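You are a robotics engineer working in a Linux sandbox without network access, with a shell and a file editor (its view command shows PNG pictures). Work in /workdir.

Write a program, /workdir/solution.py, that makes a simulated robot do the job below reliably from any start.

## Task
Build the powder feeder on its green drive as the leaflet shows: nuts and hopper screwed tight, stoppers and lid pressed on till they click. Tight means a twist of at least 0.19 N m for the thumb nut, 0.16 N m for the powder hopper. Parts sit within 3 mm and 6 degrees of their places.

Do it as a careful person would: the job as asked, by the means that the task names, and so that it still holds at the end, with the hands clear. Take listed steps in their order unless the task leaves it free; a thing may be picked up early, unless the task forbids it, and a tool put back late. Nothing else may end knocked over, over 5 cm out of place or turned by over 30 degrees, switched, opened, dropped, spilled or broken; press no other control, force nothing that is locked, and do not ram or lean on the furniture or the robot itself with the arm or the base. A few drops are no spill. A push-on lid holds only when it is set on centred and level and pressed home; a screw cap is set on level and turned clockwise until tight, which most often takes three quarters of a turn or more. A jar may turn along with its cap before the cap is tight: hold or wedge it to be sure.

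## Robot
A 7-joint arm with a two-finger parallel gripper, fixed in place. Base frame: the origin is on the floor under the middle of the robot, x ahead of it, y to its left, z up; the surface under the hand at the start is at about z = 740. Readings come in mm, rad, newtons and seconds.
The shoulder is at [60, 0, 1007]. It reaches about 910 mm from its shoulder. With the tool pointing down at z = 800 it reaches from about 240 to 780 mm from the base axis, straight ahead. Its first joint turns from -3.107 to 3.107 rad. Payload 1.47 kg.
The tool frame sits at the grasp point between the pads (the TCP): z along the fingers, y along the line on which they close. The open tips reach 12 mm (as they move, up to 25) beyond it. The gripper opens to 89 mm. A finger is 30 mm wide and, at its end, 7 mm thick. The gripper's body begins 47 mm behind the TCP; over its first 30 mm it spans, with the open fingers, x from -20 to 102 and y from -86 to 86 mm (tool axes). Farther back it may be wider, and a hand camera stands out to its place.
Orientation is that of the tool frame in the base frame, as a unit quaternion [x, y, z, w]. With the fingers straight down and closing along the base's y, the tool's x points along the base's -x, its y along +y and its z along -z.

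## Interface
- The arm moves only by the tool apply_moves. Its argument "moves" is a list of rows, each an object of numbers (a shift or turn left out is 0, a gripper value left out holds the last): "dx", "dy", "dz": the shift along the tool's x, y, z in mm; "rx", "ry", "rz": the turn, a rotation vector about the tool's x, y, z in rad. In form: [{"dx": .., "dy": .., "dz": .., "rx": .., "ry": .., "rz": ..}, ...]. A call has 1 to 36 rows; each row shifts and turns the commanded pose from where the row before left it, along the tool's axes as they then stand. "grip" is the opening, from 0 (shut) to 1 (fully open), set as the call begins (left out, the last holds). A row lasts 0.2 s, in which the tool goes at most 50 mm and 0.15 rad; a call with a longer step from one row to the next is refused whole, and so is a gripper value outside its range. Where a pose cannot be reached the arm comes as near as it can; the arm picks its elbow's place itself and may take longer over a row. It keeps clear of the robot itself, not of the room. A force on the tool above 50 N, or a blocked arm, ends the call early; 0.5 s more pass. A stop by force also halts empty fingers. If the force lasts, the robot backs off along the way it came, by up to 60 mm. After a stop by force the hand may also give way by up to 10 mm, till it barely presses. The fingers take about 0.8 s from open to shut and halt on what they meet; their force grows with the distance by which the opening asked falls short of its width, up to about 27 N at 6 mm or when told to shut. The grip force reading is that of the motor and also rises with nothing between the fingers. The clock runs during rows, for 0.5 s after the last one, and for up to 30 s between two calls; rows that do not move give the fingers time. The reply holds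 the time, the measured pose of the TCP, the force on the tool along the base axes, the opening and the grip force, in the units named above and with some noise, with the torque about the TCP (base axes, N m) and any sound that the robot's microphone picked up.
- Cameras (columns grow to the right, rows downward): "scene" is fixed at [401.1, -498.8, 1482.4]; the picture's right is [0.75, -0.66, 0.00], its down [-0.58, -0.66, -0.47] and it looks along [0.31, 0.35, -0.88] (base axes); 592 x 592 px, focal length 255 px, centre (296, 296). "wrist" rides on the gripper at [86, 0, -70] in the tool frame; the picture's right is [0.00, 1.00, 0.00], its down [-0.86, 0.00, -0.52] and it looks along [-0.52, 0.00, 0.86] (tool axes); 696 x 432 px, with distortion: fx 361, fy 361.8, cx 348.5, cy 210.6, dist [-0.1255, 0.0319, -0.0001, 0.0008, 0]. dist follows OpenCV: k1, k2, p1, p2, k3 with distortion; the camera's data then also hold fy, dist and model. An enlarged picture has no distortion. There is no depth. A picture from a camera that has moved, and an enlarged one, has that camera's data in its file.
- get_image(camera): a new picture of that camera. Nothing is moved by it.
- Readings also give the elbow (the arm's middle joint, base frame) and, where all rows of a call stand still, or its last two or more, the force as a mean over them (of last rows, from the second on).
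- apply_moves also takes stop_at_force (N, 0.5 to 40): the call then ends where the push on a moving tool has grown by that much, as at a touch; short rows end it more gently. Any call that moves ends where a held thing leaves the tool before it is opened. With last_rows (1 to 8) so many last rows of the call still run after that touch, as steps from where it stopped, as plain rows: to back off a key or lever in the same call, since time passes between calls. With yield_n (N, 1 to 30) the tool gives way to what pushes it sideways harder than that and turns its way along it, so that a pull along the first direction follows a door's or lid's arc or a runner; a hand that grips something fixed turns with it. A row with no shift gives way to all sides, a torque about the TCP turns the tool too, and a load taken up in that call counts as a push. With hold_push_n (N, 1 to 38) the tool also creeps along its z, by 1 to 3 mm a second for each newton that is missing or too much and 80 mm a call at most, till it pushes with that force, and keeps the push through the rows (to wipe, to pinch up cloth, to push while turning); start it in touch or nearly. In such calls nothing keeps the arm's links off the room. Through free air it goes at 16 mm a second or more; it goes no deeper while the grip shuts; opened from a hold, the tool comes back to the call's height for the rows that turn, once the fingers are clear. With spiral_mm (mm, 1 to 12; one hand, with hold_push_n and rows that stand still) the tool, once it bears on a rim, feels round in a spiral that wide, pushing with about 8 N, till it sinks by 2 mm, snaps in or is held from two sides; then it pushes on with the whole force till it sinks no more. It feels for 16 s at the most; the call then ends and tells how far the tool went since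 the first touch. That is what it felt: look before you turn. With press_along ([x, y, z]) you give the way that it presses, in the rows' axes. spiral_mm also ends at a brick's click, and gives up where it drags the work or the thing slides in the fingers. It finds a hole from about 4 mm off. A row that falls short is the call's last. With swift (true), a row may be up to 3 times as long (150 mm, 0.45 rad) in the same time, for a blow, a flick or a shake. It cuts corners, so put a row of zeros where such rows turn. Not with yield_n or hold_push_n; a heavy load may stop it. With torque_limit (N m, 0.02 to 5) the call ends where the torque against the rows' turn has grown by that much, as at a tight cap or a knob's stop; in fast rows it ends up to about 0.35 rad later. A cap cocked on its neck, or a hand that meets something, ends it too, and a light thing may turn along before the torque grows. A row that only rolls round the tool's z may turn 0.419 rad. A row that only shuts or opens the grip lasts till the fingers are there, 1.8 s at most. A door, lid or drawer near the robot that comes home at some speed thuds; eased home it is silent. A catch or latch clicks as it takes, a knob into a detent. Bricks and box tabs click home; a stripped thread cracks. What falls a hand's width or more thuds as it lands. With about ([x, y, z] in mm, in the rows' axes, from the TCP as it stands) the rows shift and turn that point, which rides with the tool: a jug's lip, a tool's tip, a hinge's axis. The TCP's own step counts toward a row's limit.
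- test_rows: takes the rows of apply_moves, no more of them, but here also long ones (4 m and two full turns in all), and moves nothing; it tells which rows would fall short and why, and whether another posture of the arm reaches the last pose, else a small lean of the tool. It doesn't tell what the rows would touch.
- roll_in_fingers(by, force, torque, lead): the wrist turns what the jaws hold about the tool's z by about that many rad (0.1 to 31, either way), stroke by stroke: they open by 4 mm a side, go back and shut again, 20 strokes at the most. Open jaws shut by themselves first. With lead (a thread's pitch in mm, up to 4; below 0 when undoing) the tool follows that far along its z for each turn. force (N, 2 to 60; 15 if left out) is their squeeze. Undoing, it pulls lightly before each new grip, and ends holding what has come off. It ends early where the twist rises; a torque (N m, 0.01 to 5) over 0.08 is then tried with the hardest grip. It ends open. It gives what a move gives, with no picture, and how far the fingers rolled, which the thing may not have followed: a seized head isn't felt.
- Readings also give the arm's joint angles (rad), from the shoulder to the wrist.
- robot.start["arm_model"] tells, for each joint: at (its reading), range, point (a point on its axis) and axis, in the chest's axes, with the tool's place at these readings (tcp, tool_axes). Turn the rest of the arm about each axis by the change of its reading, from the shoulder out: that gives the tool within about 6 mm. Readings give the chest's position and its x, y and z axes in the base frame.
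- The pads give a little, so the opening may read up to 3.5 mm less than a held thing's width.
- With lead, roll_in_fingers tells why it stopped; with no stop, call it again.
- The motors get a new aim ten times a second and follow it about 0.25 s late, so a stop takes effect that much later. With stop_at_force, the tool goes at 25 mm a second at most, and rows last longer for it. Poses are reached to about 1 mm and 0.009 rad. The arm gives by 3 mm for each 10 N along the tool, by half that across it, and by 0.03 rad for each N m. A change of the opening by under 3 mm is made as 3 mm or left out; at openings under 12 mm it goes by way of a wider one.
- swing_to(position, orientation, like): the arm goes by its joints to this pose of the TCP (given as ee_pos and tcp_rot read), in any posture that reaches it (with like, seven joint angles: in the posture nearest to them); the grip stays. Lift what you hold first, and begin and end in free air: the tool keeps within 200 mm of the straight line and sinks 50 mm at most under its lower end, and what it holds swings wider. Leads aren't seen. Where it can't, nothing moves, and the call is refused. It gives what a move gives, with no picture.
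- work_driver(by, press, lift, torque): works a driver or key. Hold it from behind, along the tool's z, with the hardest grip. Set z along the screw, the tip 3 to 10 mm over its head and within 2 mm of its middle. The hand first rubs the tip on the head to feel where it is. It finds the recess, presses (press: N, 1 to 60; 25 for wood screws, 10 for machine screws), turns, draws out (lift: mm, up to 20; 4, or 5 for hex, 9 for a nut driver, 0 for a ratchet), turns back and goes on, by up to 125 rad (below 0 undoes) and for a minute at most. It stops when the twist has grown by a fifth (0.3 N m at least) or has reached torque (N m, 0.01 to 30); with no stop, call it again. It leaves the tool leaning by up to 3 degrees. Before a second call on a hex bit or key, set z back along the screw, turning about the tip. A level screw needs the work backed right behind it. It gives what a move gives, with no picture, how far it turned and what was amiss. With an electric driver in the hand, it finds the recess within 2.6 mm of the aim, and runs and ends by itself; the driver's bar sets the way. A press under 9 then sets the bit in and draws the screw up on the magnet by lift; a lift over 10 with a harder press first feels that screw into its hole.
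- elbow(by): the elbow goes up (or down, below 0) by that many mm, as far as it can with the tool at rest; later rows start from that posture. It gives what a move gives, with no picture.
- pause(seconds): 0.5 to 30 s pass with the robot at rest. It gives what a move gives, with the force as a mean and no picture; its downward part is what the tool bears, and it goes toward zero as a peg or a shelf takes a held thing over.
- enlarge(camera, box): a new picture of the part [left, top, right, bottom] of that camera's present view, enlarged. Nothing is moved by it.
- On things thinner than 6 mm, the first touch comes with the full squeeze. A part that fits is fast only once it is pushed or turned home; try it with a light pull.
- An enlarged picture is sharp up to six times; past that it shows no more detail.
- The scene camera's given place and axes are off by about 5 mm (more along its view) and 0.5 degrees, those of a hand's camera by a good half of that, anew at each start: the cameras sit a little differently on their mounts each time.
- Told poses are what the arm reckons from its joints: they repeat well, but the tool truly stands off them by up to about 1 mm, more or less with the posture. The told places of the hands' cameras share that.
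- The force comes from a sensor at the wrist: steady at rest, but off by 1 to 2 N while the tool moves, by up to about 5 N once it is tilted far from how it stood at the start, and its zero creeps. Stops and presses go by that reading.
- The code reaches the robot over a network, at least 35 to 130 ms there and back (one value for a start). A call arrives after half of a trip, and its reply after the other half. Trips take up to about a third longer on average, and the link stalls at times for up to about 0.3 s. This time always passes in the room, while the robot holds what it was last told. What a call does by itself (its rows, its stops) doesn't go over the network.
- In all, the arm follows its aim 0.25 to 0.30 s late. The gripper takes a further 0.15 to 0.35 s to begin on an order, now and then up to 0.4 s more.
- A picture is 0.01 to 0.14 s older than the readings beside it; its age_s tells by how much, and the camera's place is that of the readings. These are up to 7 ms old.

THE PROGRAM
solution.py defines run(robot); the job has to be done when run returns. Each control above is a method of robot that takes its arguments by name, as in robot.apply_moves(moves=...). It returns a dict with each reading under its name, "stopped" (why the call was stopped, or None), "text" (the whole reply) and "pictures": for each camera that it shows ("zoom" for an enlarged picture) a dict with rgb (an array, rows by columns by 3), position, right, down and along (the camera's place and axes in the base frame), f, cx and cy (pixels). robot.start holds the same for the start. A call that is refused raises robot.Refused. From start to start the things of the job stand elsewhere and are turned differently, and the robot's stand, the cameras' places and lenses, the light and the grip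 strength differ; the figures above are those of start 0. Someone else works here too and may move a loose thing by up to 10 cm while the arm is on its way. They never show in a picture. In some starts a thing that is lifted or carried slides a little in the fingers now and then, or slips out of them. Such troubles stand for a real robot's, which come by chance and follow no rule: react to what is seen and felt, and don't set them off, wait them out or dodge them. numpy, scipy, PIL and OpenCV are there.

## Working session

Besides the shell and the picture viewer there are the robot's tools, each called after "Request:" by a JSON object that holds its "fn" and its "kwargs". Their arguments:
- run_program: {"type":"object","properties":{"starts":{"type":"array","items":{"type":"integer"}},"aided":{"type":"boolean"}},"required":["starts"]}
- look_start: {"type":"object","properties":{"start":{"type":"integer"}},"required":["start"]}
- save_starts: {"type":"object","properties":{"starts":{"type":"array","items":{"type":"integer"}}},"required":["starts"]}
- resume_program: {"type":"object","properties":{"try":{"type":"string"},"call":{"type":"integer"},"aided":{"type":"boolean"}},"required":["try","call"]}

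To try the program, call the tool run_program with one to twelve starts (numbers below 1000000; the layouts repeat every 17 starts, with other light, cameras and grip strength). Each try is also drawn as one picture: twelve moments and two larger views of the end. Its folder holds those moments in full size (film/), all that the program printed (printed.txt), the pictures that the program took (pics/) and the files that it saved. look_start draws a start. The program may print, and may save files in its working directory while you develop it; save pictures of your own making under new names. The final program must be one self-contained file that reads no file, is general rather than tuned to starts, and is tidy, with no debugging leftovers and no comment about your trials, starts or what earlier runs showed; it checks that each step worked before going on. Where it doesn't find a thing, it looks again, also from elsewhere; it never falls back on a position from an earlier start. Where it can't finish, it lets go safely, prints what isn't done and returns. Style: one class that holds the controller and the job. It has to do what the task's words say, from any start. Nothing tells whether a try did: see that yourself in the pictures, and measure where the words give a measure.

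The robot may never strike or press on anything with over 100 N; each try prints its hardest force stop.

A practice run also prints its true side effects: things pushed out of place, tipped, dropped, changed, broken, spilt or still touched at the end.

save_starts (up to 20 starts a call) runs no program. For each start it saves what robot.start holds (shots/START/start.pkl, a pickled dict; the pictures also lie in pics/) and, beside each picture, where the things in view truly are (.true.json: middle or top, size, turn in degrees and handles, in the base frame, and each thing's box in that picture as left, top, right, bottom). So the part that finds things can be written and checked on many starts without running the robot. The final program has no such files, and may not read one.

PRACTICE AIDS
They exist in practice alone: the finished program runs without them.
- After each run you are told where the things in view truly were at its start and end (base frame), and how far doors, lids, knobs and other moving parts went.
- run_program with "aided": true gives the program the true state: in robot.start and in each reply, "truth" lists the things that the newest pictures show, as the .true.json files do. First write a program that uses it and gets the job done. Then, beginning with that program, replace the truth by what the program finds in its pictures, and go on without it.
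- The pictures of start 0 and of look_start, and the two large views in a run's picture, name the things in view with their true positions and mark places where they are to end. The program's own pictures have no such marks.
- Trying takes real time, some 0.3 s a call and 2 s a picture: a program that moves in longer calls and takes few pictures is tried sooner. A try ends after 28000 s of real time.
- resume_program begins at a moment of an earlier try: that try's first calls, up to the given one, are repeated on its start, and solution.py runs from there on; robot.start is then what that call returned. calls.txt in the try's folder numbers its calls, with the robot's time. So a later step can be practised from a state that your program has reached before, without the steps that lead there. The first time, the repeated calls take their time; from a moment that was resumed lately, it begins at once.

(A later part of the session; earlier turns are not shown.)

```bash
cd /workdir && sed -n 850,1270p dev/main.py
```

```text
        local = apply(inverse(pose), points)
        local = local[((local > boxes.min((0, 1)) - 25) & (local < boxes.max((0, 1)) + 25)).all(1), None]
        beyond = np.maximum(boxes[:, 0] - local, local - boxes[:, 1])
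        least = (np.linalg.norm(np.maximum(beyond, 0), axis=2) + np.minimum(beyond.max(2), 0)).min(initial=25)
        least = min(least, (boxes[8:] * pose[2, :3]).min(1).sum(1).min() + pose[2, 3] - BENCH)
        arm = self.posture(pose)
        for centre in ((arm.wrist + apply(pose, (0, 0, 40 - self.wrist_back))) / 2,
                       *(arm.wrist - back * arm.along for back in (0, 70, 140))):
            offsets = points - centre
            least = min(least, np.sqrt(np.einsum('ij,ij->i', offsets, offsets).min(initial=1e6)) - 58,
                        centre[2] - BENCH - 58)
        return least

    def load_clearance(self, pose, points):
        """How high the held part passes over the points near it."""
        if self.held is None:
            return 100.0
        shell = apply(pose @ self.grip, self.held.kind.shell)
        low, high = shell.min(0) - 12, shell.max(0) + 12
        near = ((points > low) & (points < high))[:, :2].all(1)
        return shell[:, 2].min() - points[near, 2].max(initial=BENCH)

    def crossing(self, start, end):
        """Poses on a level way between two poses; the hand turns without passing its end stop."""
        turns = [wrap(heading_of(p[:3, 1]) + 90 - self.bearing(p[:3, 3])) + self.bearing(p[:3, 3])
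                 for p in (start, end)]
        bare = [shift(*p[:3, 3]) @ turn(z=-a) @ shift(*-p[:3, 3]) @ p for p, a in zip((start, end), turns)]
        count = int(max(np.linalg.norm((end - start)[:3, 3]) / 40, abs(turns[1] - turns[0]) / 15)) + 1
        way = []
        for share in np.linspace(0, 1, count + 1):
            pose = between(*bare, share)
            pose[:3, :3] = turn(z=np.interp(share, (0, 1), turns))[:3, :3] @ pose[:3, :3]
            way.append(pose)
        return way

    def route(self, start, end, gap):
        """The lowest free way from straight over one pose to straight over another.

        Where the hand has no room to turn, the way bends toward the middle of the bench.
        """
        points = self.obstacles()
        margin = min(12, *(self.clearance(self.eased(shift(z=200) @ pose), width, points) - 2
                           for pose, width in ((start, self.gap()), (start, gap), (end, gap))))

        def is_clear(pose, width):
            return self.clearance(pose, width, points) > max(margin, 0) and self.load_clearance(pose, points) > 12

        for pull in (0, 0.3, 0.6):
            stops = [start, *(shift(y=-pull * pose[1, 3]) @ pose for pose in (start, end)), end]
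            level = [pose for a, b in zip(stops, stops[1:]) for pose in self.crossing(a, b)]
            for height in np.arange(min(start[2, 3], end[2, 3]), LOOKOUT + 100, 12):
                way = []
                for pose in level:
                    way.append(self.eased(shift(z=max(height - pose[2, 3], 0)) @ pose))
                    if not is_clear(way[-1], gap):
                        break
                else:
                    if all(is_clear(way[0], width) for width in np.linspace(self.gap(), gap, 3)):
                        return way
        raise LookupError('there is no free way for the hand')

    def travel(self, end, gap=None):
        """Goes to a pose in free air, passing over whatever stands in between, with the fingers set to the gap."""
        self.raise_elbow()
        self.goal = between(self.goal, self.tool(), 0.35)
        way = self.route(self.goal, end, self.gap() if gap is None else gap)
        if gap is not None and abs(gap - self.gap()) > 2:
            self.go(way[:1])
            self.set_gap(gap)
        self.go(way + [end], step=45 if self.held is None else 25, rest=3)

    def raise_elbow(self):
        if abs(self.state['joint angles'][2]) > 0.55:
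            self.command('elbow', by=150)
            self.goal = self.tool()

    def swing_home(self):
        """Takes the usual posture, high over the middle of the bench."""
        self.command('swing_to', position=HOME[:3, 3].tolist(), like=[0, 0, 0, 1.9, 0, 1.1, 0],
                     orientation=Rotation.from_matrix(HOME[:3, :3]).as_quat().tolist())
        self.goal = self.tool()

    # ------------------------------------------------------------ looking

    def view_of(self, picture):
        """A hand camera's picture with its pose; the picture's own axes are finer than the tool's reading."""
        tool = self.tool()
        if picture is not self.lens:
            tool[:3, :3] = (camera_pose(picture) @ inverse(self.camera))[:3, :3]
        told = tool @ self.camera
        return Record(rgb=np.asarray(picture['rgb'], np.uint8), told=told, pose=told @ nudge(self.mount),
                      fx=picture['f'], fy=picture.get('fy', picture['f']), cx=picture['cx'],
                      cy=picture['cy'], dist=picture.get('dist'), slopes={}, tool=tool, gap=self.gap())

    def wide_view(self):
        return self.view_of(self.robot.get_image(camera='wrist')['pictures']['wrist'])

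    def close_view(self, points, margin):
        """An enlarged picture of the points and a margin round them."""
        camera = self.view_of(self.lens)
        pixels = project(camera, points)
        border = margin / pixel_size(camera, points.mean(0))
        size = np.array(camera.rgb.shape[1::-1])
        half = np.minimum(np.maximum(np.ptp(pixels, axis=0) / 2 + border, size / 12), size / 2)
        middle = np.clip((pixels.min(0) + pixels.max(0)) / 2, half, size - half)
        box = np.r_[middle - half, middle + half].astype(int).tolist()
        return self.view_of(self.robot.enlarge(camera='wrist', box=box)['pictures']['zoom'])

    def view_part(self, kind, pose, margin):
        return self.close_view(apply(pose, np.vstack([edge[0] for edge in kind.edges])), margin)

    def viewpoint(self, point, distance, gap=FULL_GAP, heading=0.0, lean=0.0, below=0.0, aside=0.0):
        """A free tool pose that has the point that far off, so many degrees below and beside the picture's middle."""
        points, ray = self.obstacles(), self.camera @ turn(x=-below) @ turn(y=aside)
        offsets = points[np.linalg.norm(points - point, axis=1) > 60] - point

        def screening(pose):
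            line = unit(apply(pose, self.camera[:3, 3]) - point)
            return 40 * ((offsets @ line > 0) & (np.linalg.norm(np.cross(offsets, line), axis=1) < 10)).any()

        options = [(extra / 2 + abs(swing) + abs(tilt - lean),
                    shift(*point) @ downward(self.bearing(point) + heading + swing, tilt)
                    @ shift(*-apply(ray, (0, 0, distance + extra))))
                   for extra, swing, tilt in product((0, 20, 45, 80, 130, 190), (0, -25, 25, -55, 55, -90, 90),
                                                     np.arange(lean % 4 - 16, 60, 4))]
        best = self.cheapest(options, gap, points, least=15, sequel=screening)
        if best is None:
            raise LookupError('there is no room to look from')
        return best.pose

    def look_round(self, aside=0.0):
        """Wide pictures of the whole work place, from six places high above it."""
        views = []
        for radius, lean, bearings in ((640, 42, (14, -9, -32)), (500, 25, (-34, -8, 18))):
            for bearing in bearings:
                self.travel(shift(*self.shoulder[:2]) @ turn(z=bearing + aside)
                            @ shift(radius, 0, LOOKOUT) @ downward(0, lean), FULL_GAP)
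                views.append(add_tones(self.wide_view()))
        return views

    def is_free(self, thing, pose):
        """Tells whether a thing could be at this pose: on the own side of the bench, and not within another.

        One that was upset may lie on any large thing, and against any that it cannot be mistaken for.
        """
        point = middle_of(thing.kind, pose) if thing.upset else pose[:3, 3]
        for other in self.things:
            if other is not thing and other.pose is not None and (hues(other.kind) & hues(thing.kind) or not thing.upset):
                local = apply(inverse(other.pose), point)
                shell = other.kind.shell[other.kind.shell[:, 2] >= 0, :2]
                if -45 < local[2] < other.kind.face[0] + (-1 if thing.upset and other.kind.size > 60 else 30) and (
                        ((local[:2] > shell.min(0)) & (local[:2] < shell.max(0))).all() if other.kind.keyed
                        else np.linalg.norm(local[:2]) < np.linalg.norm(shell, axis=1).max() + 3):
                    return False
        return np.linalg.norm((self.room - point)[:, :2], axis=1).min() > 10

    def likeliest(self, thing, views):
        """The pose at which the views show a thing best; one that was upset may lie anywhere, and anyhow."""
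        kind = thing.kind
        heights = [DRIVE_HEIGHT] if kind is DRIVE else [0] if kind is COVER else np.arange(0, 33, 4)
        searches = [(WITHIN_REACH, heights)]
        if thing.upset:
            x, y = self.drive.pose[:2, 3]
            searches = [(WITHIN_REACH, np.arange(-4 * min(kind.face[0] // 8, 5), 41, 4)),
                        (((x - 110, x + 110), (y - 140, y + 140)), np.arange(44, 181 if kind is STIRRER else 105, 4))]
        found = []
        for window, heights in searches:
            for lying in (False, True) if thing.upset and kind.lies else (False,):
                for score, pose in sightings(views, kind, window, BENCH + np.array(heights), lying):
                    middle = middle_of(kind, pose)[:2]
                    misses = sum(np.linalg.norm(middle - miss[:2]) < 5 + kind.size / 4 for miss in thing.misses)
                    near = thing.upset and np.exp(-(np.linalg.norm(middle - thing.last[:2]) / 120) ** 2)
                    found.append((score * 0.3 ** misses * (1 + near), pose))
        for score, pose in sorted(found, key=lambda sighting: -sighting[0]):
            if score > 0.12 and self.is_free(thing, pose):
                self.note('found', kind.name, pose[:3, 3], heading_of(pose[:3, 0]), tilt_of(pose), score)
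                return pose
        return None

    def locate(self, views):
        """Finds all things that are still loose in the views, and the tray with its bare pegs."""
        loose = sorted((thing for thing in self.things if not thing.fitted), key=lambda thing: thing.upset)
        for thing in loose:
            if thing.pose is not None and not thing.misses:
                thing.last = middle_of(thing.kind, thing.pose)
            thing.pose = None
        for thing in loose:
            thing.pose = self.likeliest(thing, views)
        self.tray = tray_top(views)
        grid = level_grid(WITHIN_REACH, BENCH + TRAY_HEIGHT + PEG_HEIGHT)
        pegs = grid[evidence(views, grid, ['metal'])[0]['metal'] > .5]
        pegs = pegs[KDTree(self.tray[:, :2]).query(pegs[:, :2])[0] < 3]
        parts = [apply(thing.pose, thing.kind.shell) for thing in self.things if thing.pose is not None]
        self.pegs = pegs[KDTree(np.vstack(parts + [self.room])[:, :2]).query(pegs[:, :2])[0] > 6]

    def survey(self):
        """Finds the drive, the parts and what bounds the work place, and calibrates the hand camera."""
        self.swing_home()
        views = []
        for aside in (0, -6, 4):
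            views += self.look_round(aside)
            self.room = surroundings(views)
            self.locate(views)
            if all(thing.pose is not None for thing in self.things):
                break
        if self.drive.pose is None:
            raise RuntimeError('the drive was not found')
        self.calibrate()
        self.drive.fitted = True
        for view in views:
            view.pose = view.told @ nudge(self.mount)
        self.room = surroundings(views)
        self.locate(views)
        for thing in self.things:
            if thing.kind is STIRRER and thing.pose is not None:
                self.cup = apply(thing.pose, circle(0, 0, 28, 41, 6)[0])
        grid = level_grid(WITHIN_REACH, BENCH, 10)
        self.bare = grid[ndimage.binary_erosion(evidence(views, grid, ['bench'])[0]['bench'] > .5, iterations=5)]

    def calibrate(self):
        """Finds how the camera truly sits on the hand, and the drive's exact pose, from views all round it."""
        drive, views, poses = self.drive, [], []
        for distance, heading, lean, below in (
                (230, 0, 20, -8), (260, 0, 0, -18), (175, 0, 0, 14), (190, 0, 40, 4), (200, -55, 0, -14),
                (170, -105, 0, 8), (200, 55, 0, -14), (170, 105, 0, 8)):
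            self.travel(self.viewpoint(drive.pose[:3, 3] + 15 * UP, distance, FULL_GAP, heading, lean, below))
            view = self.view_part(DRIVE, drive.pose, 10)
            pose = slide_search(view, DRIVE, drive.pose, 12, depth=10)
            pose = slide_search(view, DRIVE, pose, 0.6, depth=1, spin=0 if views else 8)
            pose, share = refine([view], DRIVE, pose, (2, 2, 2, .3, .3, .3))
            self.note('cal', pose[:3, 3], heading_of(pose[:3, 0]), share)
            if share > 0.4:
                drive.pose = drive.pose if views else shift(*pose[:3, 3]) @ turn(z=heading_of(pose[:3, 0]))
                views.append(view)
                poses.append(pose)
        if len(views) < 6:
            raise RuntimeError('the drive was not seen well enough')
        start, values = drive.pose, np.zeros(10)

        def errors(values):
            for view in views:
                view.pose = view.told @ nudge(values[:6])
            drive.pose = start @ shift(*values[6:9]) @ turn(z=values[9])
            return np.concatenate([misfit(match, drive.pose) for match in matches]
                                  + [values[:6] / (3, 3, 6, .4, .4, .4)])

        for reach in (1.5, 3.0, 2.0, 1.5):
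            matches = [match_edges(view, DRIVE, pose, reach) for view, pose in zip(views, poses)]
            values = least_squares(errors, values, loss='soft_l1', f_scale=0.5).x
            errors(values)
            poses = [drive.pose] * len(views)
        self.mount = values[:6]
        self.note('mount', self.mount, drive.pose[:3, 3], heading_of(drive.pose[:3, 0]),
                  [np.sqrt((misfit(m, drive.pose) ** 2).mean()) for m in matches])

    def note(self, *words):
        pass

    def measure(self, thing, goal=None):
        """Measures a standing part from above and from a slant. Tells whether it is where it was thought.

        If it is to go to a goal, the second look is taken from over the grasp.
        """
        kind = thing.kind
        peak = (0, 0, kind.height)
        span = np.abs(kind.shell[:, :2]).max()
        freedom = (2, 2, 1, 0, 0, 1 if kind.period else 0)
        gap, lean, below = (self.opening(thing, kind.holds[0]), 5, -20) if span < 20 else (FULL_GAP, 20, -10)
        self.travel(self.viewpoint(apply(thing.pose, peak), 150 + span, gap, lean=lean, below=below), gap)
        first = self.view_part(kind, thing.pose, 10)
        pose = slide_search(first, kind, thing.pose, 8, spin=6 if kind.keyed else kind.period / 2)
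        pose = slide_search(first, kind, pose, 1.5, depth=5, spin=2 if kind.period else 0)
        pose, share = refine([first], kind, pose, freedom)
        self.note('first', kind.name, pose[:3, 3], share)
        if share < 0.35:
            return False
        thing.pose = pose
        grasp = goal and self.best_grasp(thing, goal)
        if grasp and self.clearance(self.hover(thing, grasp.pose), gap, self.obstacles(thing)) > 6:
            self.travel(self.hover(thing, grasp.pose))
        else:
            self.travel(self.viewpoint(apply(pose, peak), 130 + span, gap, below=8))
        other = self.view_part(kind, pose, 8)
        again = search(other, kind, pose, [7 * sight(first, kind, pose), other.pose[:3, 0]])
        again, share = refine([other], kind, again, freedom)
        top, miss = meeting_point([first.pose[:3, 3], other.pose[:3, 3]], [apply(pose, peak), apply(again, peak)])
        pose = between(pose, again, 0.5)
        pose = shift(*(top - apply(pose, peak))) @ pose
        self.note('second', kind.name, again[:3, 3], pose[:3, 3], heading_of(pose[:3, 0]), share, miss)
        if share < 0.3 or miss > 1.5:
            return False
        thing.pose = pose
        return True

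    def inspect(self, thing):
        """Measures a part from three sides, however it lies. Tells whether it is there."""
        kind, views = thing.kind, []
        middle = middle_of(kind, thing.pose)
        for below, aside in ((-16, -24), (-16, 24), (4, 0)):
            self.travel(self.viewpoint(middle, 140 + kind.size, below=below, aside=aside), FULL_GAP)
            views.append(self.close_view(middle[None], 0.7 * kind.size + 6))
        pose, share = lie_of(views, kind, thing.pose)
        self.note('inspect', kind.name, middle_of(kind, pose), tilt_of(pose), heading_of(pose[:3, 2]), share)
        if share < 0.4:
            return False
        level = shift(*middle_of(kind, pose)) @ turn(z=heading_of(pose[:3, 0])) @ shift(z=-kind.height / 2)
        thing.pose = level if tilt_of(pose) < 2 else pose
        return True

    def seen_in_hand(self, kind, expected, play):
        """Where the picture shows a gripped part in the tool frame, if it shows within that play of the expected."""
        view = self.view_part(kind, self.tool() @ expected, 6 + play)
        pose, closing = view.tool @ expected, view.tool[:3, 1]
        ray = sight(view, kind, pose)
        spins = [1.5 * play * pose[:3, 2]] if kind.period else [1.5 * play * UP] if kind is RING else []
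        found = search(view, kind, pose, [play * np.cross(ray, closing), play * ray, closing],
                       [2 * play * closing, *spins])
        pose, share = better_fit(view, kind, (pose, found), (2, 2, 2, 2, 2, 2 if kind.period else 0))
        change = inverse(view.tool) @ pose @ inverse(expected)
        self.note('in hand', kind.name, apply(inverse(view.tool) @ pose - expected, (0, 0, kind.height)),
                  Rotation.from_matrix(change[:3, :3]).as_rotvec(degrees=True), share)
        return inverse(view.tool) @ pose if share > 0.35 else None

    def slide(self, kind, before, after):
        """How far a part has moved between two poses in the tool frame, as far as the camera can tell."""
        slides = apply(after - before, kind.shell)
        ray = unit(apply(after, (0, 0, kind.height)) - self.camera[:3, 3])
        return np.linalg.norm(slides - 0.7 * np.outer(slides @ ray, ray), axis=1).mean()

    def has_slid(self):
        """Looks whether the held part has moved in the fingers, and takes its new place if so."""
        kind = self.held.kind
        seen = self.seen_in_hand(kind, self.seen, 6)
        if seen is None:
            seen = self.seen_in_hand(kind, self.seen, 15)
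        if seen is None or min(self.slide(kind, before, seen) for before in (self.seen, self.grip)) < 0.5:
            return False
        self.note('SLID')
        self.grip = seen @ inverse(self.seen) @ self.grip
        self.seen = seen
        return True

    def height_over(self, kind, seat, guess):
        """Measures, from where the hand is, how far a part stands above its seat."""
        pose = seat @ shift(z=guess)
        view = self.view_part(kind, pose, 10)
        spin = 0 if kind.keyed else kind.period / 2
        found = [search(view, kind, pose, [reach * UP, 1.5 * view.pose[:3, 0]], [spin * UP]) for reach in (2, 7)]
        pose, share = better_fit(view, kind, found, (1, 1, 2, 0, 0, kind.period > 0))
        offset, ray = apply(pose - seat, (0, 0, kind.height)), sight(view, kind, pose)
        # The part's size tells its distance less well than the seat's axis does.
        offset -= ray * (offset[:2] @ ray[:2]) / (ray[:2] @ ray[:2] + 0.06)
        self.note('height', kind.name, (pose - seat)[:3, 3], offset, share)
        if share < 0.3 or np.hypot(*offset[:2]) > 2:
            raise LookupError(f'the {kind.name} does not show in its place')
        return offset[2]

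    # ------------------------------------------------------------ picking and placing

    def opening(self, thing, hold):
        return hold.width + (9 if thing.upset else 16 if hold.width > 40 else 12)

    def grasps(self, thing, hold):
        """Tool poses that take a part by a hold, each with its cost."""
        kind, axis = thing.kind, thing.pose[:3, 2]
        middle = apply(thing.pose, (0, 0, (hold.low + hold.top) / 2))
        half, slant = (hold.top - hold.low) / 2, np.hypot(*axis[:2])
        depth = abs(axis[2]) * half + slant * min(hold.radius + 2, 14)
        # Each variant: the lean, a shift across the pads, and a shift toward the part's top.
        variants = [(lean, 0, 0) for lean in range(-48, 67, 6)] + [(0, offset, 0) for offset in (-11, -6, 6, 11)]
        if slant > 0.5 and half > 5 and not hold.endwise:
            variants += [(lean, 0, half - 3) for lean in range(-48, 67, 6) if abs(lean) > 30]
        for heading in range(-130, 131, 10):
            toward = self.bearing(middle) + heading
            closing = downward(toward)[:3, 1]
            wanted = unit((closing @ axis) * axis if hold.endwise else closing - (closing @ axis) * axis)
            if closing @ wanted < 0.994:
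                continue
            square = shift(*middle) @ turn(*np.degrees(np.cross(closing, wanted)))
            for lean, offset, topward in variants:
                across = 0.85 * FINGER_HALF_WIDTH * np.clip(lean / 40, -1, 1)
                height = (FINGER_HALF_WIDTH - abs(across)) * abs(np.sin(np.radians(lean))) - depth
                hand = shift(*(topward * axis)) @ square @ shift(z=height) @ downward(toward, lean)
                cost = ((abs(lean) + angle_between(hand[:3, 2], -axis)) / 2 + 5 * (lean < 0) + abs(heading) / 15
                        + 4 * abs(offset) + 10 * (topward > 0) + 30 * kind.keyed * abs(closing @ thing.pose[:3, 1])
                        + 40 * sum(turn_between(hand, failed) < 20 for failed in thing.failed))
                for side in (-44.0, 44.0) if kind is RING else (0,):
                    yield cost, hand @ shift(across + offset, side, -tip_reach(hold.width))

    def cheapest(self, options, gap, points, rise=0.0, lift=0.0, price=0.0, least=1.0, sequel=lambda pose: 0.0):
        """The best of some (cost, pose) options that clears the points by the least room, or None.

        The arm has to reach the pose and that much rise over it. The fingertips may stand just over
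        what lies beneath them, and the pose may be lifted for that, at a price for each mm. The
        sequel tells what else a pose will cost.
        """
        best, ahead = Record(pose=None, cost=np.inf), shift(z=tip_reach(gap - 14) - tip_reach(gap))
        for cost, pose in sorted(options, key=lambda option: option[0]):
            if cost >= best.cost:
                break
            if not (self.reaches(pose) and self.reaches(shift(z=rise) @ pose)):
                continue
            near = points[np.linalg.norm(points - apply(pose, (0, 0, -170)), axis=1) < 350]
            afar = np.linalg.norm((near - apply(pose, (0, 0, tip_reach(gap))))[:, :2], axis=1) > gap / 2 + 35
            for height in np.arange(0, lift + 0.1, 1.5):
                lifted = shift(z=height) @ pose
                floor = lowest_tip(lifted @ ahead, gap) - 0.5
                if floor < BENCH or cost + price * height >= best.cost:
                    continue
                room = self.clearance(lifted @ ahead, gap, near[afar | (near[:, 2] > floor)])
                total = cost + price * height + 3 * max(10 - room, 0) + 20 * max(3 - room, 0)
                if room > least and total < best.cost:
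                    total += sequel(lifted)
                    if total < best.cost:
                        best = Record(pose=lifted, cost=total, lift=height)
                if room + lift - height < 0:
                    break
        return None if best.pose is None else best

    def best_place(self, kind, hold, grip, goal, points):
        """The best tool pose that brings a part to its goal, or as near over it as the fingertips allow."""
```

```bash
cd /workdir && sed -n 1270,1660p dev/main.py; cat dev/wrap.py dev/exp.py dev/exp_drop.py dev/mk.sh
```

```text
        """The best tool pose that brings a part to its goal, or as near over it as the fingertips allow."""
        options = []
        for angle in (0,) if kind.keyed else range(0, 360, 10):
            pose = goal.pose @ turn(z=angle) @ inverse(grip)
            heading = wrap(heading_of(pose[:3, 1]) + 90 - self.bearing(pose[:3, 3]))
            if abs(heading) < 150 and pose[2, 2] < -0.34 and abs(pose[2, 1]) < 0.35:
                options.append((abs(heading) / 10 + turn_between(pose, self.goal) / 12 + 50 * abs(pose[2, 1])
                                + 2 * max(144 - tilt_of(pose), 0), pose))
        return self.cheapest(options, hold.width + 7, points, goal.entry + 20, goal.entry / 2, 25)

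    def best_grasp(self, thing, goal, *ignored, hold=None):
        """The best grasp of a part, by its usual hold or the given one, that also serves to bring it to the goal."""
        kind, others = thing.kind, self.obstacles(thing, *ignored)
        hold, slant = hold or kind.holds[0], np.hypot(*thing.pose[:2, 2])

        def placing(pose):
            place = self.best_place(kind, hold, inverse(pose) @ thing.pose, goal, others)
            return np.inf if place is None else slant * place.cost

        lift = np.interp(slant, (0, 1), (min(hold.top - hold.low - 2, 8), min(hold.radius - 2.5, 9)))
        options = [(cost, pose) for cost, pose in self.grasps(thing, hold)
                   if abs(angle_between(-pose[:3, 2], thing.pose[:3, 2]) - tilt_of(goal.pose)) < 70]
        grasp = self.cheapest(options, self.opening(thing, hold), self.obstacles(*ignored), self.rise(kind),
                              lift, 8, sequel=placing)
        return grasp and Record(**vars(grasp), hold=hold, goal=goal)

    def resting_places(self, thing):
        """Goals for a part on the bare bench, well away from everything: upright, on its side or as it is."""
        kind, tilt = thing.kind, tilt_of(thing.pose)
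        reach = np.linalg.norm((self.bare - self.shoulder)[:, :2], axis=1)
        room = KDTree(self.obstacles(thing)[:, :2]).query(self.bare[:, :2])[0]
        way = np.linalg.norm(self.bare - thing.pose[:3, 3], axis=1)
        spot = self.bare[np.argmax(np.minimum(room, 150) - np.abs(reach - 450) / 2 - way / 10)]
        poses = [shift(*spot) @ turn(z=heading_of(self.drive.pose[:3, 0]))] if kind.stands else []
        tilts = ([90] if kind.lies else [78] if tilt > 100 else []) + [tilt] * int(10 < tilt < 80 or tilt > 100)
        poses += [lying_at(kind, spot, self.bearing(spot) + away, tilt)
                  for tilt, away in product(tilts, (90, -90, 130, -130, 50, -50))]
        return [Record(pose=pose, entry=12, aside=True) for pose in poses]

    def leads_on(self, thing, stop, goal):
        """Tells whether a part could be brought to a goal after it has been laid down at a stop."""
        pose, thing.pose = thing.pose, stop.pose
        grasp = self.best_grasp(thing, goal)
        thing.pose = pose
        return grasp is not None

    def plan_move(self, thing, goals):
        """The grasp that brings a part to the first of the goals, or else to the best stop on the way there."""
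        for goal in goals:
            if goal.aside and 80 < tilt_of(goal.pose) < 100 and not self.leads_on(thing, goal, goals[0]):
                continue
            for hold in thing.kind.holds[:2 if goal.aside else 1]:
                grasp = self.best_grasp(thing, goal, hold=hold)
                if grasp:
                    return grasp
        raise LookupError(f'there is no way to take the {thing.kind.name}')

    def make_room(self, thing, goal):
        """Sets aside a part on the bench, if there is one that keeps the hand from a thing. Tells whether it did."""
        grasp = self.best_grasp(thing, goal)
        if grasp and grasp.cost < 80:
            return False
        for other in self.things:
            if (other is not thing and not other.fitted and other.pose is not None and other.kind.stands
                    and other.pose[2, 3] < BENCH + 10 and np.linalg.norm((other.pose - thing.pose)[:3, 3]) < 250):
                freed = self.best_grasp(thing, goal, other)
                if freed and (grasp is None or freed.cost < grasp.cost - 50):
                    goals = self.resting_places(other)
                    self.examine(other, goals[0])
                    self.set_down(self.pick(other, goals))
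                    return True
        return False

    def rise(self, kind):
        """How far a part is lifted straight up to come free of its holder."""
        return 55.0 if kind is STIRRER else 32.0

    def hover(self, thing, pose):
        """The tool pose over the given one at which the fingertips are well above a part."""
        top = apply(thing.pose, thing.kind.shell)[:, 2].max()
        return shift(z=top + 18 - lowest_tip(pose, thing.kind.holds[0].width)) @ pose

    def examine(self, thing, goal):
        """Takes a close look at a part that is to go to a goal, and raises LookupError if it is not there."""
        inspected = thing.upset and self.inspect(thing)
        measured = tilt_of(thing.pose) < 0.1 and self.measure(thing, goal)
        if not (measured or inspected) or thing.upset and not self.is_free(thing, thing.pose):
            thing.misses.append(middle_of(thing.kind, thing.pose))
            thing.upset = True
            raise LookupError(f'the {thing.kind.name} is not where it was seen')

    def pick(self, thing, goals):
        """Lifts a part with a grasp that suits one of the goals. Gives that goal."""
        kind, standing = thing.kind, tilt_of(thing.pose) < 0.1
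        grasp = self.plan_move(thing, goals)
        width, top = grasp.hold.width, (0, 0, kind.height)
        self.note('grasp', grasp.pose[:3, 3], heading_of(grasp.pose[:3, 0]), 180 - tilt_of(grasp.pose), grasp.lift, width, grasp.cost, tilt_of(grasp.goal.pose), grasp.goal.aside)
        thing.failed.append(grasp.pose)
        self.travel(self.hover(thing, grasp.pose), self.opening(thing, grasp.hold))
        self.settle(shift(z=-13) @ self.hover(thing, grasp.pose), 0.7)
        if self.feel_down(self.goal[2, 3] - grasp.pose[2, 3] + min(grasp.lift, 2.5), 5, step=2):
            if self.tool()[2, 3] > grasp.pose[2, 3] + 3:
                raise LookupError(f'the fingers met something on their way round the {kind.name}')
            self.follow([shift(z=0.5 + tip_reach(width) - tip_reach(self.gap())) @ self.goal], rest=1)
        expected = inverse(self.tool()) @ thing.pose
        self.set_gap(0)
        if abs(self.gap() - width) > 3:
            raise LookupError(f'the fingers missed the {kind.name}')
        expected[1, 3] = (inverse(grasp.pose) @ thing.pose)[1, 3]
        self.seen = self.seen_in_hand(kind, expected, 1.5 if standing else 4)
        if self.seen is None:
            raise LookupError(f'the {kind.name} does not sit in the fingers as it should')
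        if standing or self.slide(kind, expected, self.seen) < 1.5:
            self.grip = shift(y=apply(self.seen - expected, top)[1]) @ expected
        else:
            self.grip = self.seen
        self.held, self.hold, self.clicked = thing, grasp.hold, False
        thing.misses, thing.failed = [], []
        self.follow([shift(z=self.rise(kind)) @ self.goal], step=8, rest=2)
        return grasp.goal

    def plan_place(self, goal):
        place = self.best_place(self.held.kind, self.hold, self.grip, goal, self.obstacles())
        if place is None:
            raise LookupError(f'the hand cannot bring the {self.held.kind.name} to its place with this grip')
        return place.pose

    def lower(self, place, force, slack=1.0):
        """Feels its way down to a tool pose, on past chamfers. Gives how far above it the tool stays."""
        left = self.tool()[2, 3] - place[2, 3]
        for _ in range(5):
            before = left
            touched = self.feel_down(left + 2.5, force)
            left = self.tool()[2, 3] - place[2, 3]
            if not touched or left < slack or before - left < 0.7:
                break
        return left

    def hover_over(self, goal, height):
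        """The tool's pose at a goal, and its pose with the held part that high over the goal's entry."""
        place = self.plan_place(goal)
        return place, shift(z=goal.entry + height - (place @ self.grip - goal.pose)[2, 3]) @ place

    def put(self, goal):
        """Lowers the held part onto its seat."""
        self.travel(self.hover_over(goal, 14)[1])
        for spiral in (2.5, 2.5, 4, 4):
            self.has_slid()
            place, above = self.hover_over(goal, 3)
            self.note('place', place[:3, 3], heading_of(place[:3, 0]), angle_between(place[:3, 2], -UP), (place @ self.grip - goal.pose)[2, 3])
            self.settle(above)
            left = self.lower(place, 5)
            if left > 3 and not self.has_slid():
                self.note('blocked', left, (self.tool() @ self.grip - goal.pose)[:3, 3])
                self.follow([], rest=10, hold_push_n=6, spiral_mm=spiral, press_along=(-self.goal[2, :3]).tolist())
                self.goal = self.tool()
                left = self.lower(place, 5)
            self.note('short by', left, (self.tool() @ self.grip - goal.pose)[:3, 3])
            if left <= 3 or (self.tool() @ self.grip - goal.pose)[2, 3] < 2:
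                return
            self.follow([shift(z=(above - self.tool())[2, 3] + 6) @ self.goal], step=4, rest=3)
        raise LookupError(f'the {self.held.kind.name} does not go into its place')

    def release(self):
        """Opens the fingers a little and draws them up off the part."""
        thing, self.held = self.held, None
        thing.pose = self.tool() @ self.grip
        self.set_gap(self.hold.width + 7)
        self.follow([self.hover(thing, self.goal)], step=10, rest=3)

    def set_down(self, goal):
        """Sets the held part down, by feel, at a goal that is not its seat."""
        thing = self.held
        self.travel(self.hover_over(goal, 14)[1])
        self.has_slid()
        place, above = self.hover_over(goal, 0)
        self.settle(above)
        self.lower(place, 5)
        self.release()
        thing.pose, thing.upset = goal.pose, thing.upset or tilt_of(goal.pose) > 1

    def put_away(self):
        """Sets the held part down on the bench, or where it came from, or else on what is beneath it."""
        thing = self.held
        for goal in self.resting_places(thing) + [Record(pose=thing.pose, entry=self.rise(thing.kind) - 10)]:
            with suppress(LookupError):
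                if self.held:
                    self.set_down(goal)
        if self.held:
            self.feel_down(self.goal[2, 3] - BENCH, 5, step=3)
            self.release()
            thing.upset = True

    def free_hand(self):
        """Sets down whatever is held, draws the hand up and undoes any awkward posture of the arm."""
        self.goal = self.tool()
        if self.held:
            self.put_away()
        self.set_gap(min(self.gap() + 8, FULL_GAP))
        self.follow([self.eased(shift(z=50) @ self.goal)], step=15)
        self.raise_elbow()
        roll, _, twist, bend = self.state['joint angles'][2:6]
        if abs(roll) > 1.2 or abs(twist) > 2.2 or bend < 0:
            raised = self.eased(shift(z=LOOKOUT - self.goal[2, 3]) @ self.goal)
            self.follow([raised, shift(*(HOME - raised)[:3, 3]) @ raised], step=25)
            self.swing_home()

    def shows_near(self, thing, goal):
        """Looks whether a part that has just left the fingers near its seat has stayed there."""
        if thing.pose is None or thing.misses or thing.failed or np.linalg.norm((thing.pose - goal.pose)[:2, 3]) > 15:
            return False
        thing.pose = goal.pose
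        return self.inspect(thing)

    def fit(self, kind, seat, entry, rest=0.0):
        """Fetches a part and sets it on its seat, which it first meets at the entry's height.

        It comes to rest that high over the seat. Gives the thing.
        """
        thing = next(thing for thing in self.things if thing.kind is kind and not thing.fitted)
        goal, in_doubt = Record(pose=seat @ shift(z=rest), entry=entry, aside=False), False
        for attempt in range(12):
            try:
                if in_doubt:
                    self.free_hand()
                    if not self.shows_near(thing, goal):
                        self.locate(self.look_round((0, -6, 4)[attempt % 3]))
                    elif is_seated(kind, thing.pose, goal.pose):
                        break
                    in_doubt = False
                if thing.pose is None:
                    thing.upset = True
                    raise LookupError(f'the {kind.name} was not found')
                self.examine(thing, goal)
                if self.make_room(thing, goal):
                    continue
                reached = self.pick(thing, [goal] + self.resting_places(thing))
                if reached.aside:
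                    self.set_down(reached)
                    continue
                self.put(goal)
                self.release()
                thing.upset = True
                height = self.height_over(kind, seat, rest)
                if abs(height - rest) > 3.2:
                    raise LookupError(f'the {kind.name} does not seem to sit right')
                thing.pose = seat @ shift(z=height)
                break
            except LookupError as mishap:
                print(f'Looking again: {mishap}.')
                self.note('MISHAP', mishap)
                in_doubt = True
        else:
            raise RuntimeError(f'the {kind.name} could not be fitted')
        thing.pose, thing.fitted = seat @ shift(z=(thing.pose - seat)[2, 3] if rest else 0), True
        return thing

    # ------------------------------------------------------------ pressing and screwing

    def press_home(self, thing, seat):
        """Presses a part down with the shut fingertips until it clicks."""
        kind = thing.kind
        top = apply(seat, (0, 0, kind.height))
        poses = [(abs(heading) / 10, shift(*top) @ downward(self.bearing(top) + heading) @ shift(z=-tip_reach(0)))
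                 for heading in range(-90, 91, 15)]
        press = self.cheapest(poses, 0, self.obstacles(thing), 30)
        if press is None:
            raise RuntimeError(f'the fingers cannot get at the {kind.name}')
        pose = press.pose
        self.travel(shift(z=20) @ pose, 0)
        self.settle(shift(z=7) @ pose, 0.8)
        self.feel_down(10, 4)
        # The arm gives outward under load, so a push that is to go straight down aims a little inward.
        push = 0.15 * unit((self.shoulder - top) * (1, 1, 0)) - UP
        for depth in (10, 4, 4, 4, 4, 4):
            if not self.clicked and self.state['wrist_force'][2] < 33:
                self.follow([shift(*(depth * push)) @ self.goal], step=1.5, rest=1)
        self.follow([shift(z=30) @ pose], step=10, rest=3)
        if self.height_over(kind, seat, 0) > 1.2 or not self.clicked:
            raise RuntimeError(f'the {kind.name} did not click home')
        thing.pose = seat

    def straddle(self, thing):
        """Sets the open fingers upright round a part on its thread."""
        hold = thing.kind.holds[0]
        pose = (shift(*apply(thing.pose, (0, 0, hold.low - 3))) @ downward(self.bearing(thing.pose[:3, 3]))
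                @ shift(z=-tip_reach(hold.width)))
        if np.linalg.norm((pose - self.tool())[:3, 3]) > 8:
            above = hold.top - hold.low + 15
            self.travel(shift(z=above) @ pose, hold.width + 14)
            self.feel_down(above, 8, step=4)
        else:
            self.goal = self.tool()
            self.follow(self.crossing(self.goal, pose), step=5)
        self.settle(pose, 0.6)

    def unwind(self):
        """Rolls the open hand back to the middle of its range, and raises the elbow again."""
        self.goal = self.tool()
        wound = np.degrees(self.state['joint angles'][6])
        self.follow([self.goal @ turn(z=-wound * share) for share in (0.5, 1)], swivel=16)
        self.raise_elbow()

    def screw(self, thing, seat, lead, needed=0.0):
        """Turns a part down its thread till it is tighter than needed or, with no need, nearly down."""
        kind, torque, tight = thing.kind, 0.25 if needed else 0.1, False
        for _ in range(9):
            self.straddle(thing)
            height = self.height_over(kind, seat, (thing.pose - seat)[2, 3])
            thing.pose = seat @ shift(z=height)
            if height < 1.2 and (tight or not needed):
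                self.follow([shift(z=kind.height - kind.holds[0].low + 20) @ self.goal], step=10)
                return
            if tight:
                raise RuntimeError(f'the {kind.name} jams on its thread')
            angle = 2 * np.pi * max(height - (0 if needed else 0.8), 0) / lead + (5 if needed else 0)
            self.command('roll_in_fingers', by=min(float(angle), 30), force=15, torque=torque, lead=lead)
            tight = 'rose to the torque' in self.state['text']
            thing.pose = seat @ shift(z=max(height - self.state['fingers rolled'] * lead / (2 * np.pi), 0))
            if needed and height < 0.3:
                torque = max(torque - 0.025, needed + 0.015)
            self.unwind()
        raise RuntimeError(f'the {kind.name} does not get tight')

    # ------------------------------------------------------------ the job

    def build_chamber(self):
        drive = self.drive.pose
        self.fit(THRUST_WASHER, drive @ shift(z=PLATTER_TOP), entry=20)
        self.fit(DISC, drive @ shift(z=PLATTER_TOP + THRUST_WASHER.height), entry=16)
        self.fit(RING, drive, entry=14)
        self.fit(COVER, drive @ shift(NECK_X, 0, RING.height), entry=28)

    def bolt_cover(self):
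        """One nut tightened alone would lever the cover up, so the first is only run down at first."""
        seats = [self.drive.pose @ shift(0, y, RING.height + COVER_THICKNESS) for y in (STUD_Y, -STUD_Y)]
        for seat in seats:
            self.fit(BRASS_WASHER, seat, entry=20)
        nuts = []
        for seat, needed in zip(seats, (0.0, NUT_TORQUE)):
            seat = seat @ shift(z=BRASS_WASHER.height)
            nuts.append((self.fit(NUT, seat, entry=10, rest=6.4), seat))
            self.screw(*nuts[-1], lead=1.0, needed=needed)
        for nut in nuts:
            self.screw(*nut, lead=1.0, needed=NUT_TORQUE)
        cover = self.things[1]
        planned = cover.pose
        if not self.measure(cover) or np.linalg.norm((cover.pose - planned)[:3, 3]) > 2.5:
            cover.pose = planned
        cover.pose[2, 3] = planned[2, 3]

    def plug_cover(self):
        cover = self.things[1].pose
        for colour, hole in SHOE_HOLES.items():
            self.fit(SHOES[colour], cover @ shift(*hole, COVER_THICKNESS - 19), entry=19)
        for colour, hole in STOPPER_HOLES.items():
            seat = cover @ shift(*hole, 0.5)
            self.press_home(self.fit(STOPPERS[colour], seat, entry=8, rest=1.8), seat)

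    def mount_hopper(self):
        seat = self.things[1].pose @ shift(z=COVER_THICKNESS + 2)
        self.screw(self.fit(HOPPER, seat, entry=12, rest=3.3), seat, lead=2.0, needed=HOPPER_TORQUE)
        self.fit(STIRRER, seat @ shift(z=14), entry=84)
        self.press_home(self.fit(LID, seat @ shift(z=88), entry=29, rest=1.3), seat @ shift(z=88))

    def run(self):
        stages = [('finding the kit', self.survey),
                  ('thrust washer, disc, ring and cover', self.build_chamber),
                  ('brass washers and thumb nuts', self.bolt_cover),
                  ('shoes and stoppers', self.plug_cover),
                  ('hopper, stirrer and lid', self.mount_hopper)]
        try:
            while stages:
                stages[0][1]()
                self.note('STAGE', stages.pop(0)[0])
            print('The feeder is built.')
        except (RuntimeError, LookupError, self.robot.Refused) as reason:
            print(f'Stopped: {reason}. Not done: ' + '; '.join(name for name, _ in stages) + '.')
        with suppress(LookupError, self.robot.Refused):
            self.free_hand()
            self.travel(HOME, FULL_GAP)


def run(robot):
    FeederBuilder(robot).run()


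# ======================= development hooks =======================
import pickle, os, sys, time
np.set_printoptions(precision=2, suppress=True, linewidth=200)
def log(*a):
    with open('log.txt', 'a') as f: print(*[round(float(x), 2) if isinstance(x, (float, np.floating)) else (np.array(x) if isinstance(x, list) and x and isinstance(x[0], float) else x) for x in a], file=f)
KINDS = {k.name: k for k in [DRIVE, THRUST_WASHER, BRASS_WASHER, DISC, RING, COVER, NUT, HOPPER, STIRRER, LID, *SHOES.values(), *STOPPERS.values()]}
class Spy:
    def __init__(s, robot):
        s.r = robot; s.start = robot.start; s.Refused = robot.Refused; s.n = 0; s.truth = robot.start.get('truth')
    def __getattr__(s, name):
        def call(**kw):
            s.n += 1
            t0 = time.time(); r = getattr(s.r, name)(**kw)
            if time.time() - t0 > 8: log('  (real s', time.time() - t0, ')')
            if r.get('truth'): s.truth = r['truth']
            if name == 'roll_in_fingers' and 'fingers rolled' not in r: log('KEYS', list(r)); r['fingers rolled'] = float(r['text'].split('fingers rolled:')[1].split()[0])
            if 'ee_pos' in r:
                extra = [l for l in r['text'].split('\n') if l.split(':')[0] not in ('time','ee_pos','tcp_rot','wrist_force','moment','finger_gap','finger_force','joint angles','elbow','chest position','chest axes') and not l.startswith('joints allow')]
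                extra = ' | '.join(extra).replace("the force on the tool changed by as much as was asked; the commanded pose now lies on the row's line, as far along as the tool got", 'TOUCH')
                args = {k: (len(v) if k == 'moves' else np.round(v, 2).tolist()) for k, v in kw.items()}
                log(f'  #{s.n}', name if name != 'apply_moves' else '', args, 't', r['time'], r['ee_pos'], 'F', r['wrist_force'], 'Mz', r['moment'][2], 'gap', r['finger_gap'], 'q3/7', r['joint angles'][2], r['joint angles'][6], extra)
            return r
        return call
class Dev(FeederBuilder):
    def note(self, *w):
        log(*w)
        if w[0] == 'STAGE': self.save(w[1].split()[0].strip(','))
        if w[0] == 'MISHAP': self.save(f'mishap{self.robot.n}')
        if w[0] in ('in hand', 'height', 'second', 'inspect') and self.robot.truth:
            T = self.robot.truth; T = T['things'] if isinstance(T, dict) else T
            for t in T:
                if NAMES.get(t['name'], t['name']) == w[1]:
                    log('     true', t['centre'], t['foot_top_z'], 'tilt', t['tilt'], 'yaw', t['yaw'], *(['in tool', apply(inverse(self.tool()), t['centre'])] if self.held else []))
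    drops = {}; dropping = None
    def examine(self, thing, goal):
        self.save(f'pick{self.robot.n}'); log('PICK', thing.kind.name); return super().examine(thing, goal)
    def pick(self, thing, goals):
        self.save(f'plan{self.robot.n}'); return super().pick(thing, goals)
    def timed(name):
        def f(self, *a, **k):
            t0 = time.process_time(); r = getattr(FeederBuilder, name)(self, *a, **k)
            if time.process_time() - t0 > 6: log('  (cpu', name, time.process_time() - t0, ')')
            return r
        return f
    best_grasp = timed('best_grasp'); plan_move = timed('plan_move'); route = timed('route'); viewpoint = timed('viewpoint'); likeliest = timed('likeliest')
    def locate(self, views):
        log('LOCATE', self.lastview, 'upset', [t.kind.name for t in self.things if t.upset and not t.fitted])
        self.save(f'locate{self.robot.n}'); return super().locate(views)
    def put(self, goal):
        name = self.held.kind.name
        if self.drops.get(name):
            self.dropping = self.drops[name].pop(0)
        return super().put(goal)
    def follow(self, poses, **k):
        if self.dropping is None: return super().follow(poses, **k)
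        share, self.dropping = self.dropping, None
        cut = max(1, min(int(share * len(poses)), len(poses) - 1)); thing = self.held
        k['rest'] = 0; super().follow(poses[:cut], **k)
        self.held = None; log('FORCED DROP', thing.kind.name, share, self.tool()[:3, 3])
        super().follow(poses[cut:cut + 2], step=25, grip=min((self.gap() + 14) / FULL_GAP, 1), rest=2)
        super().follow([shift(z=40) @ self.goal], rest=5); super().follow([], grip=0.0, rest=4); self.goal = shift(z=-40) @ self.goal
        thing.pose, thing.upset = self.goal @ self.grip, True
        truths(self, thing.kind.name.split()[-1]) if self.robot.truth else None
        raise LookupError(f'the {thing.kind.name} slipped out of the fingers')
    def keep(self, v):
        self.lastview = f'v{self.robot.n:04d}'
        d = dict(vars(v)); d['slopes'] = {}; d['rgb'] = cv2.imencode('.png', v.rgb)[1]
        d['held'] = self.held and self.held.kind.name; d['grip'] = getattr(self, 'grip', None); d['truth'] = self.robot.truth
        d['things'] = [(t.kind.name, t.pose) for t in self.things]; d['hint'] = getattr(self, 'hint', None)
        pickle.dump(d, open(self.lastview + '.pkl', 'wb')); log('  pic', self.lastview)
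        return v
    def view_part(self, kind, pose, margin):
        self.hint = (kind.name, pose); v = super().view_part(kind, pose, margin); self.hint = None
        return v
    def close_view(self, *a, **k): return self.keep(super().close_view(*a, **k))
    def wide_view(self): return self.keep(super().wide_view())
    def save(self, tag):
        d = {k: v for k, v in vars(self).items() if k not in ('robot', 'state')}
        kinds = [t.kind for t in self.things]
        for t in self.things: t.kind = t.kind.name
        pickle.dump((d, self.robot.n), open(f'state_{tag}.pkl', 'wb'))
        for t, k in zip(self.things, kinds): t.kind = k
        log(f'STATE {tag} after call {self.robot.n}')
    def load(self, path, robot):
        d, n = pickle.load(open(path, 'rb'))
        vars(self).update(d); self.robot = robot; robot.n = n
        for t in self.things: t.kind = KINDS[t.kind]
        self.state = robot.start if 'ee_pos' in robot.start else robot.pause(seconds=0.5)
def resumed(path, robot):
    b = Dev.__new__(Dev); b.load(path, Spy(robot)); return b
NAMES = {'spreader shoe': 'white shoe', 'suction shoe': 'black shoe', 'gas stopper': 'blue stopper', 'outlet stopper': 'red stopper'}
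def get(b, k, i=0): return [t for t in b.things if t.kind is k][i]

def truths(b, *names):
    b.wide_view(); T = b.robot.truth; T = T['things'] if isinstance(T, dict) else T
    for t in T or ():
        if any(n in t['name'] for n in names): log('TRUE', t['name'], t['centre'], 'tilt', t['tilt'], 'yaw', t['yaw'])
def run(robot):
    b = Dev(Spy(robot))
    try: b.run()
    except Exception:
        import traceback; log(traceback.format_exc()); print(traceback.format_exc()[-600:])
    b.robot.get_image(camera='scene'); b.wide_view()
class Drop(Dev):
    def screw(self, thing, seat, lead, needed=0.0):
        if thing.kind is HOPPER and HOPPER.name not in SKIP: super().screw(thing, seat, lead, needed)
    def press_home(self, thing, seat):
        if thing.kind is LID and LID.name not in SKIP: super().press_home(thing, seat)
    def note(self, *w):
        super().note(*w)
        if w[0] == 'MISHAP':
            self.count += 1
            if self.count > 6: raise RuntimeError('too many')
    def fit(self, kind, seat, entry, rest=0.0):
        self.count = 0; t0 = self.state['time']; thing = next(t for t in self.things if t.kind is kind and not t.fitted)
        if kind.name in SKIP: return thing
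        try:
            super().fit(kind, seat, entry, rest); log('RESULT ok', kind.name, self.count, self.state['time'] - t0)
        except RuntimeError as e:
            log('RESULT FAILED', kind.name, self.count, e); truths(self, kind.name.split()[-1])
            self.free_hand(); thing.fitted = True
            if any(kind is k for k in (RING, COVER, HOPPER)): raise
        return thing
def run(robot):
    b = Drop(Spy(robot)); rng = np.random.default_rng(int(np.asarray(robot.start['pictures']['wrist']['rgb']).sum()))
    b.drops = {}
    for k in KIT[1:]:
        if WHICH is None or k.name in WHICH: b.drops.setdefault(k.name, []).append(round(float(rng.uniform(0, 1.1)), 2))
    log('DROPS', b.drops)
    try: b.run()
    except Exception:
        import traceback; log(traceback.format_exc()); print(traceback.format_exc()[-600:])
    b.robot.get_image(camera='scene'); b.wide_view()
WHICH = ['thumb nut', 'black shoe', 'white shoe', 'red stopper', 'blue stopper']
SKIP = ['white thrust washer', 'metering disc', 'brass washer', 'powder hopper', 'stirrer', 'hopper lid']
#!/bin/bash
cd /workdir; cat dev/main.py dev/wrap.py ${1:-dev/exp.py} > solution.py; python3 -m py_compile solution.py && rm -rf __pycache__
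```

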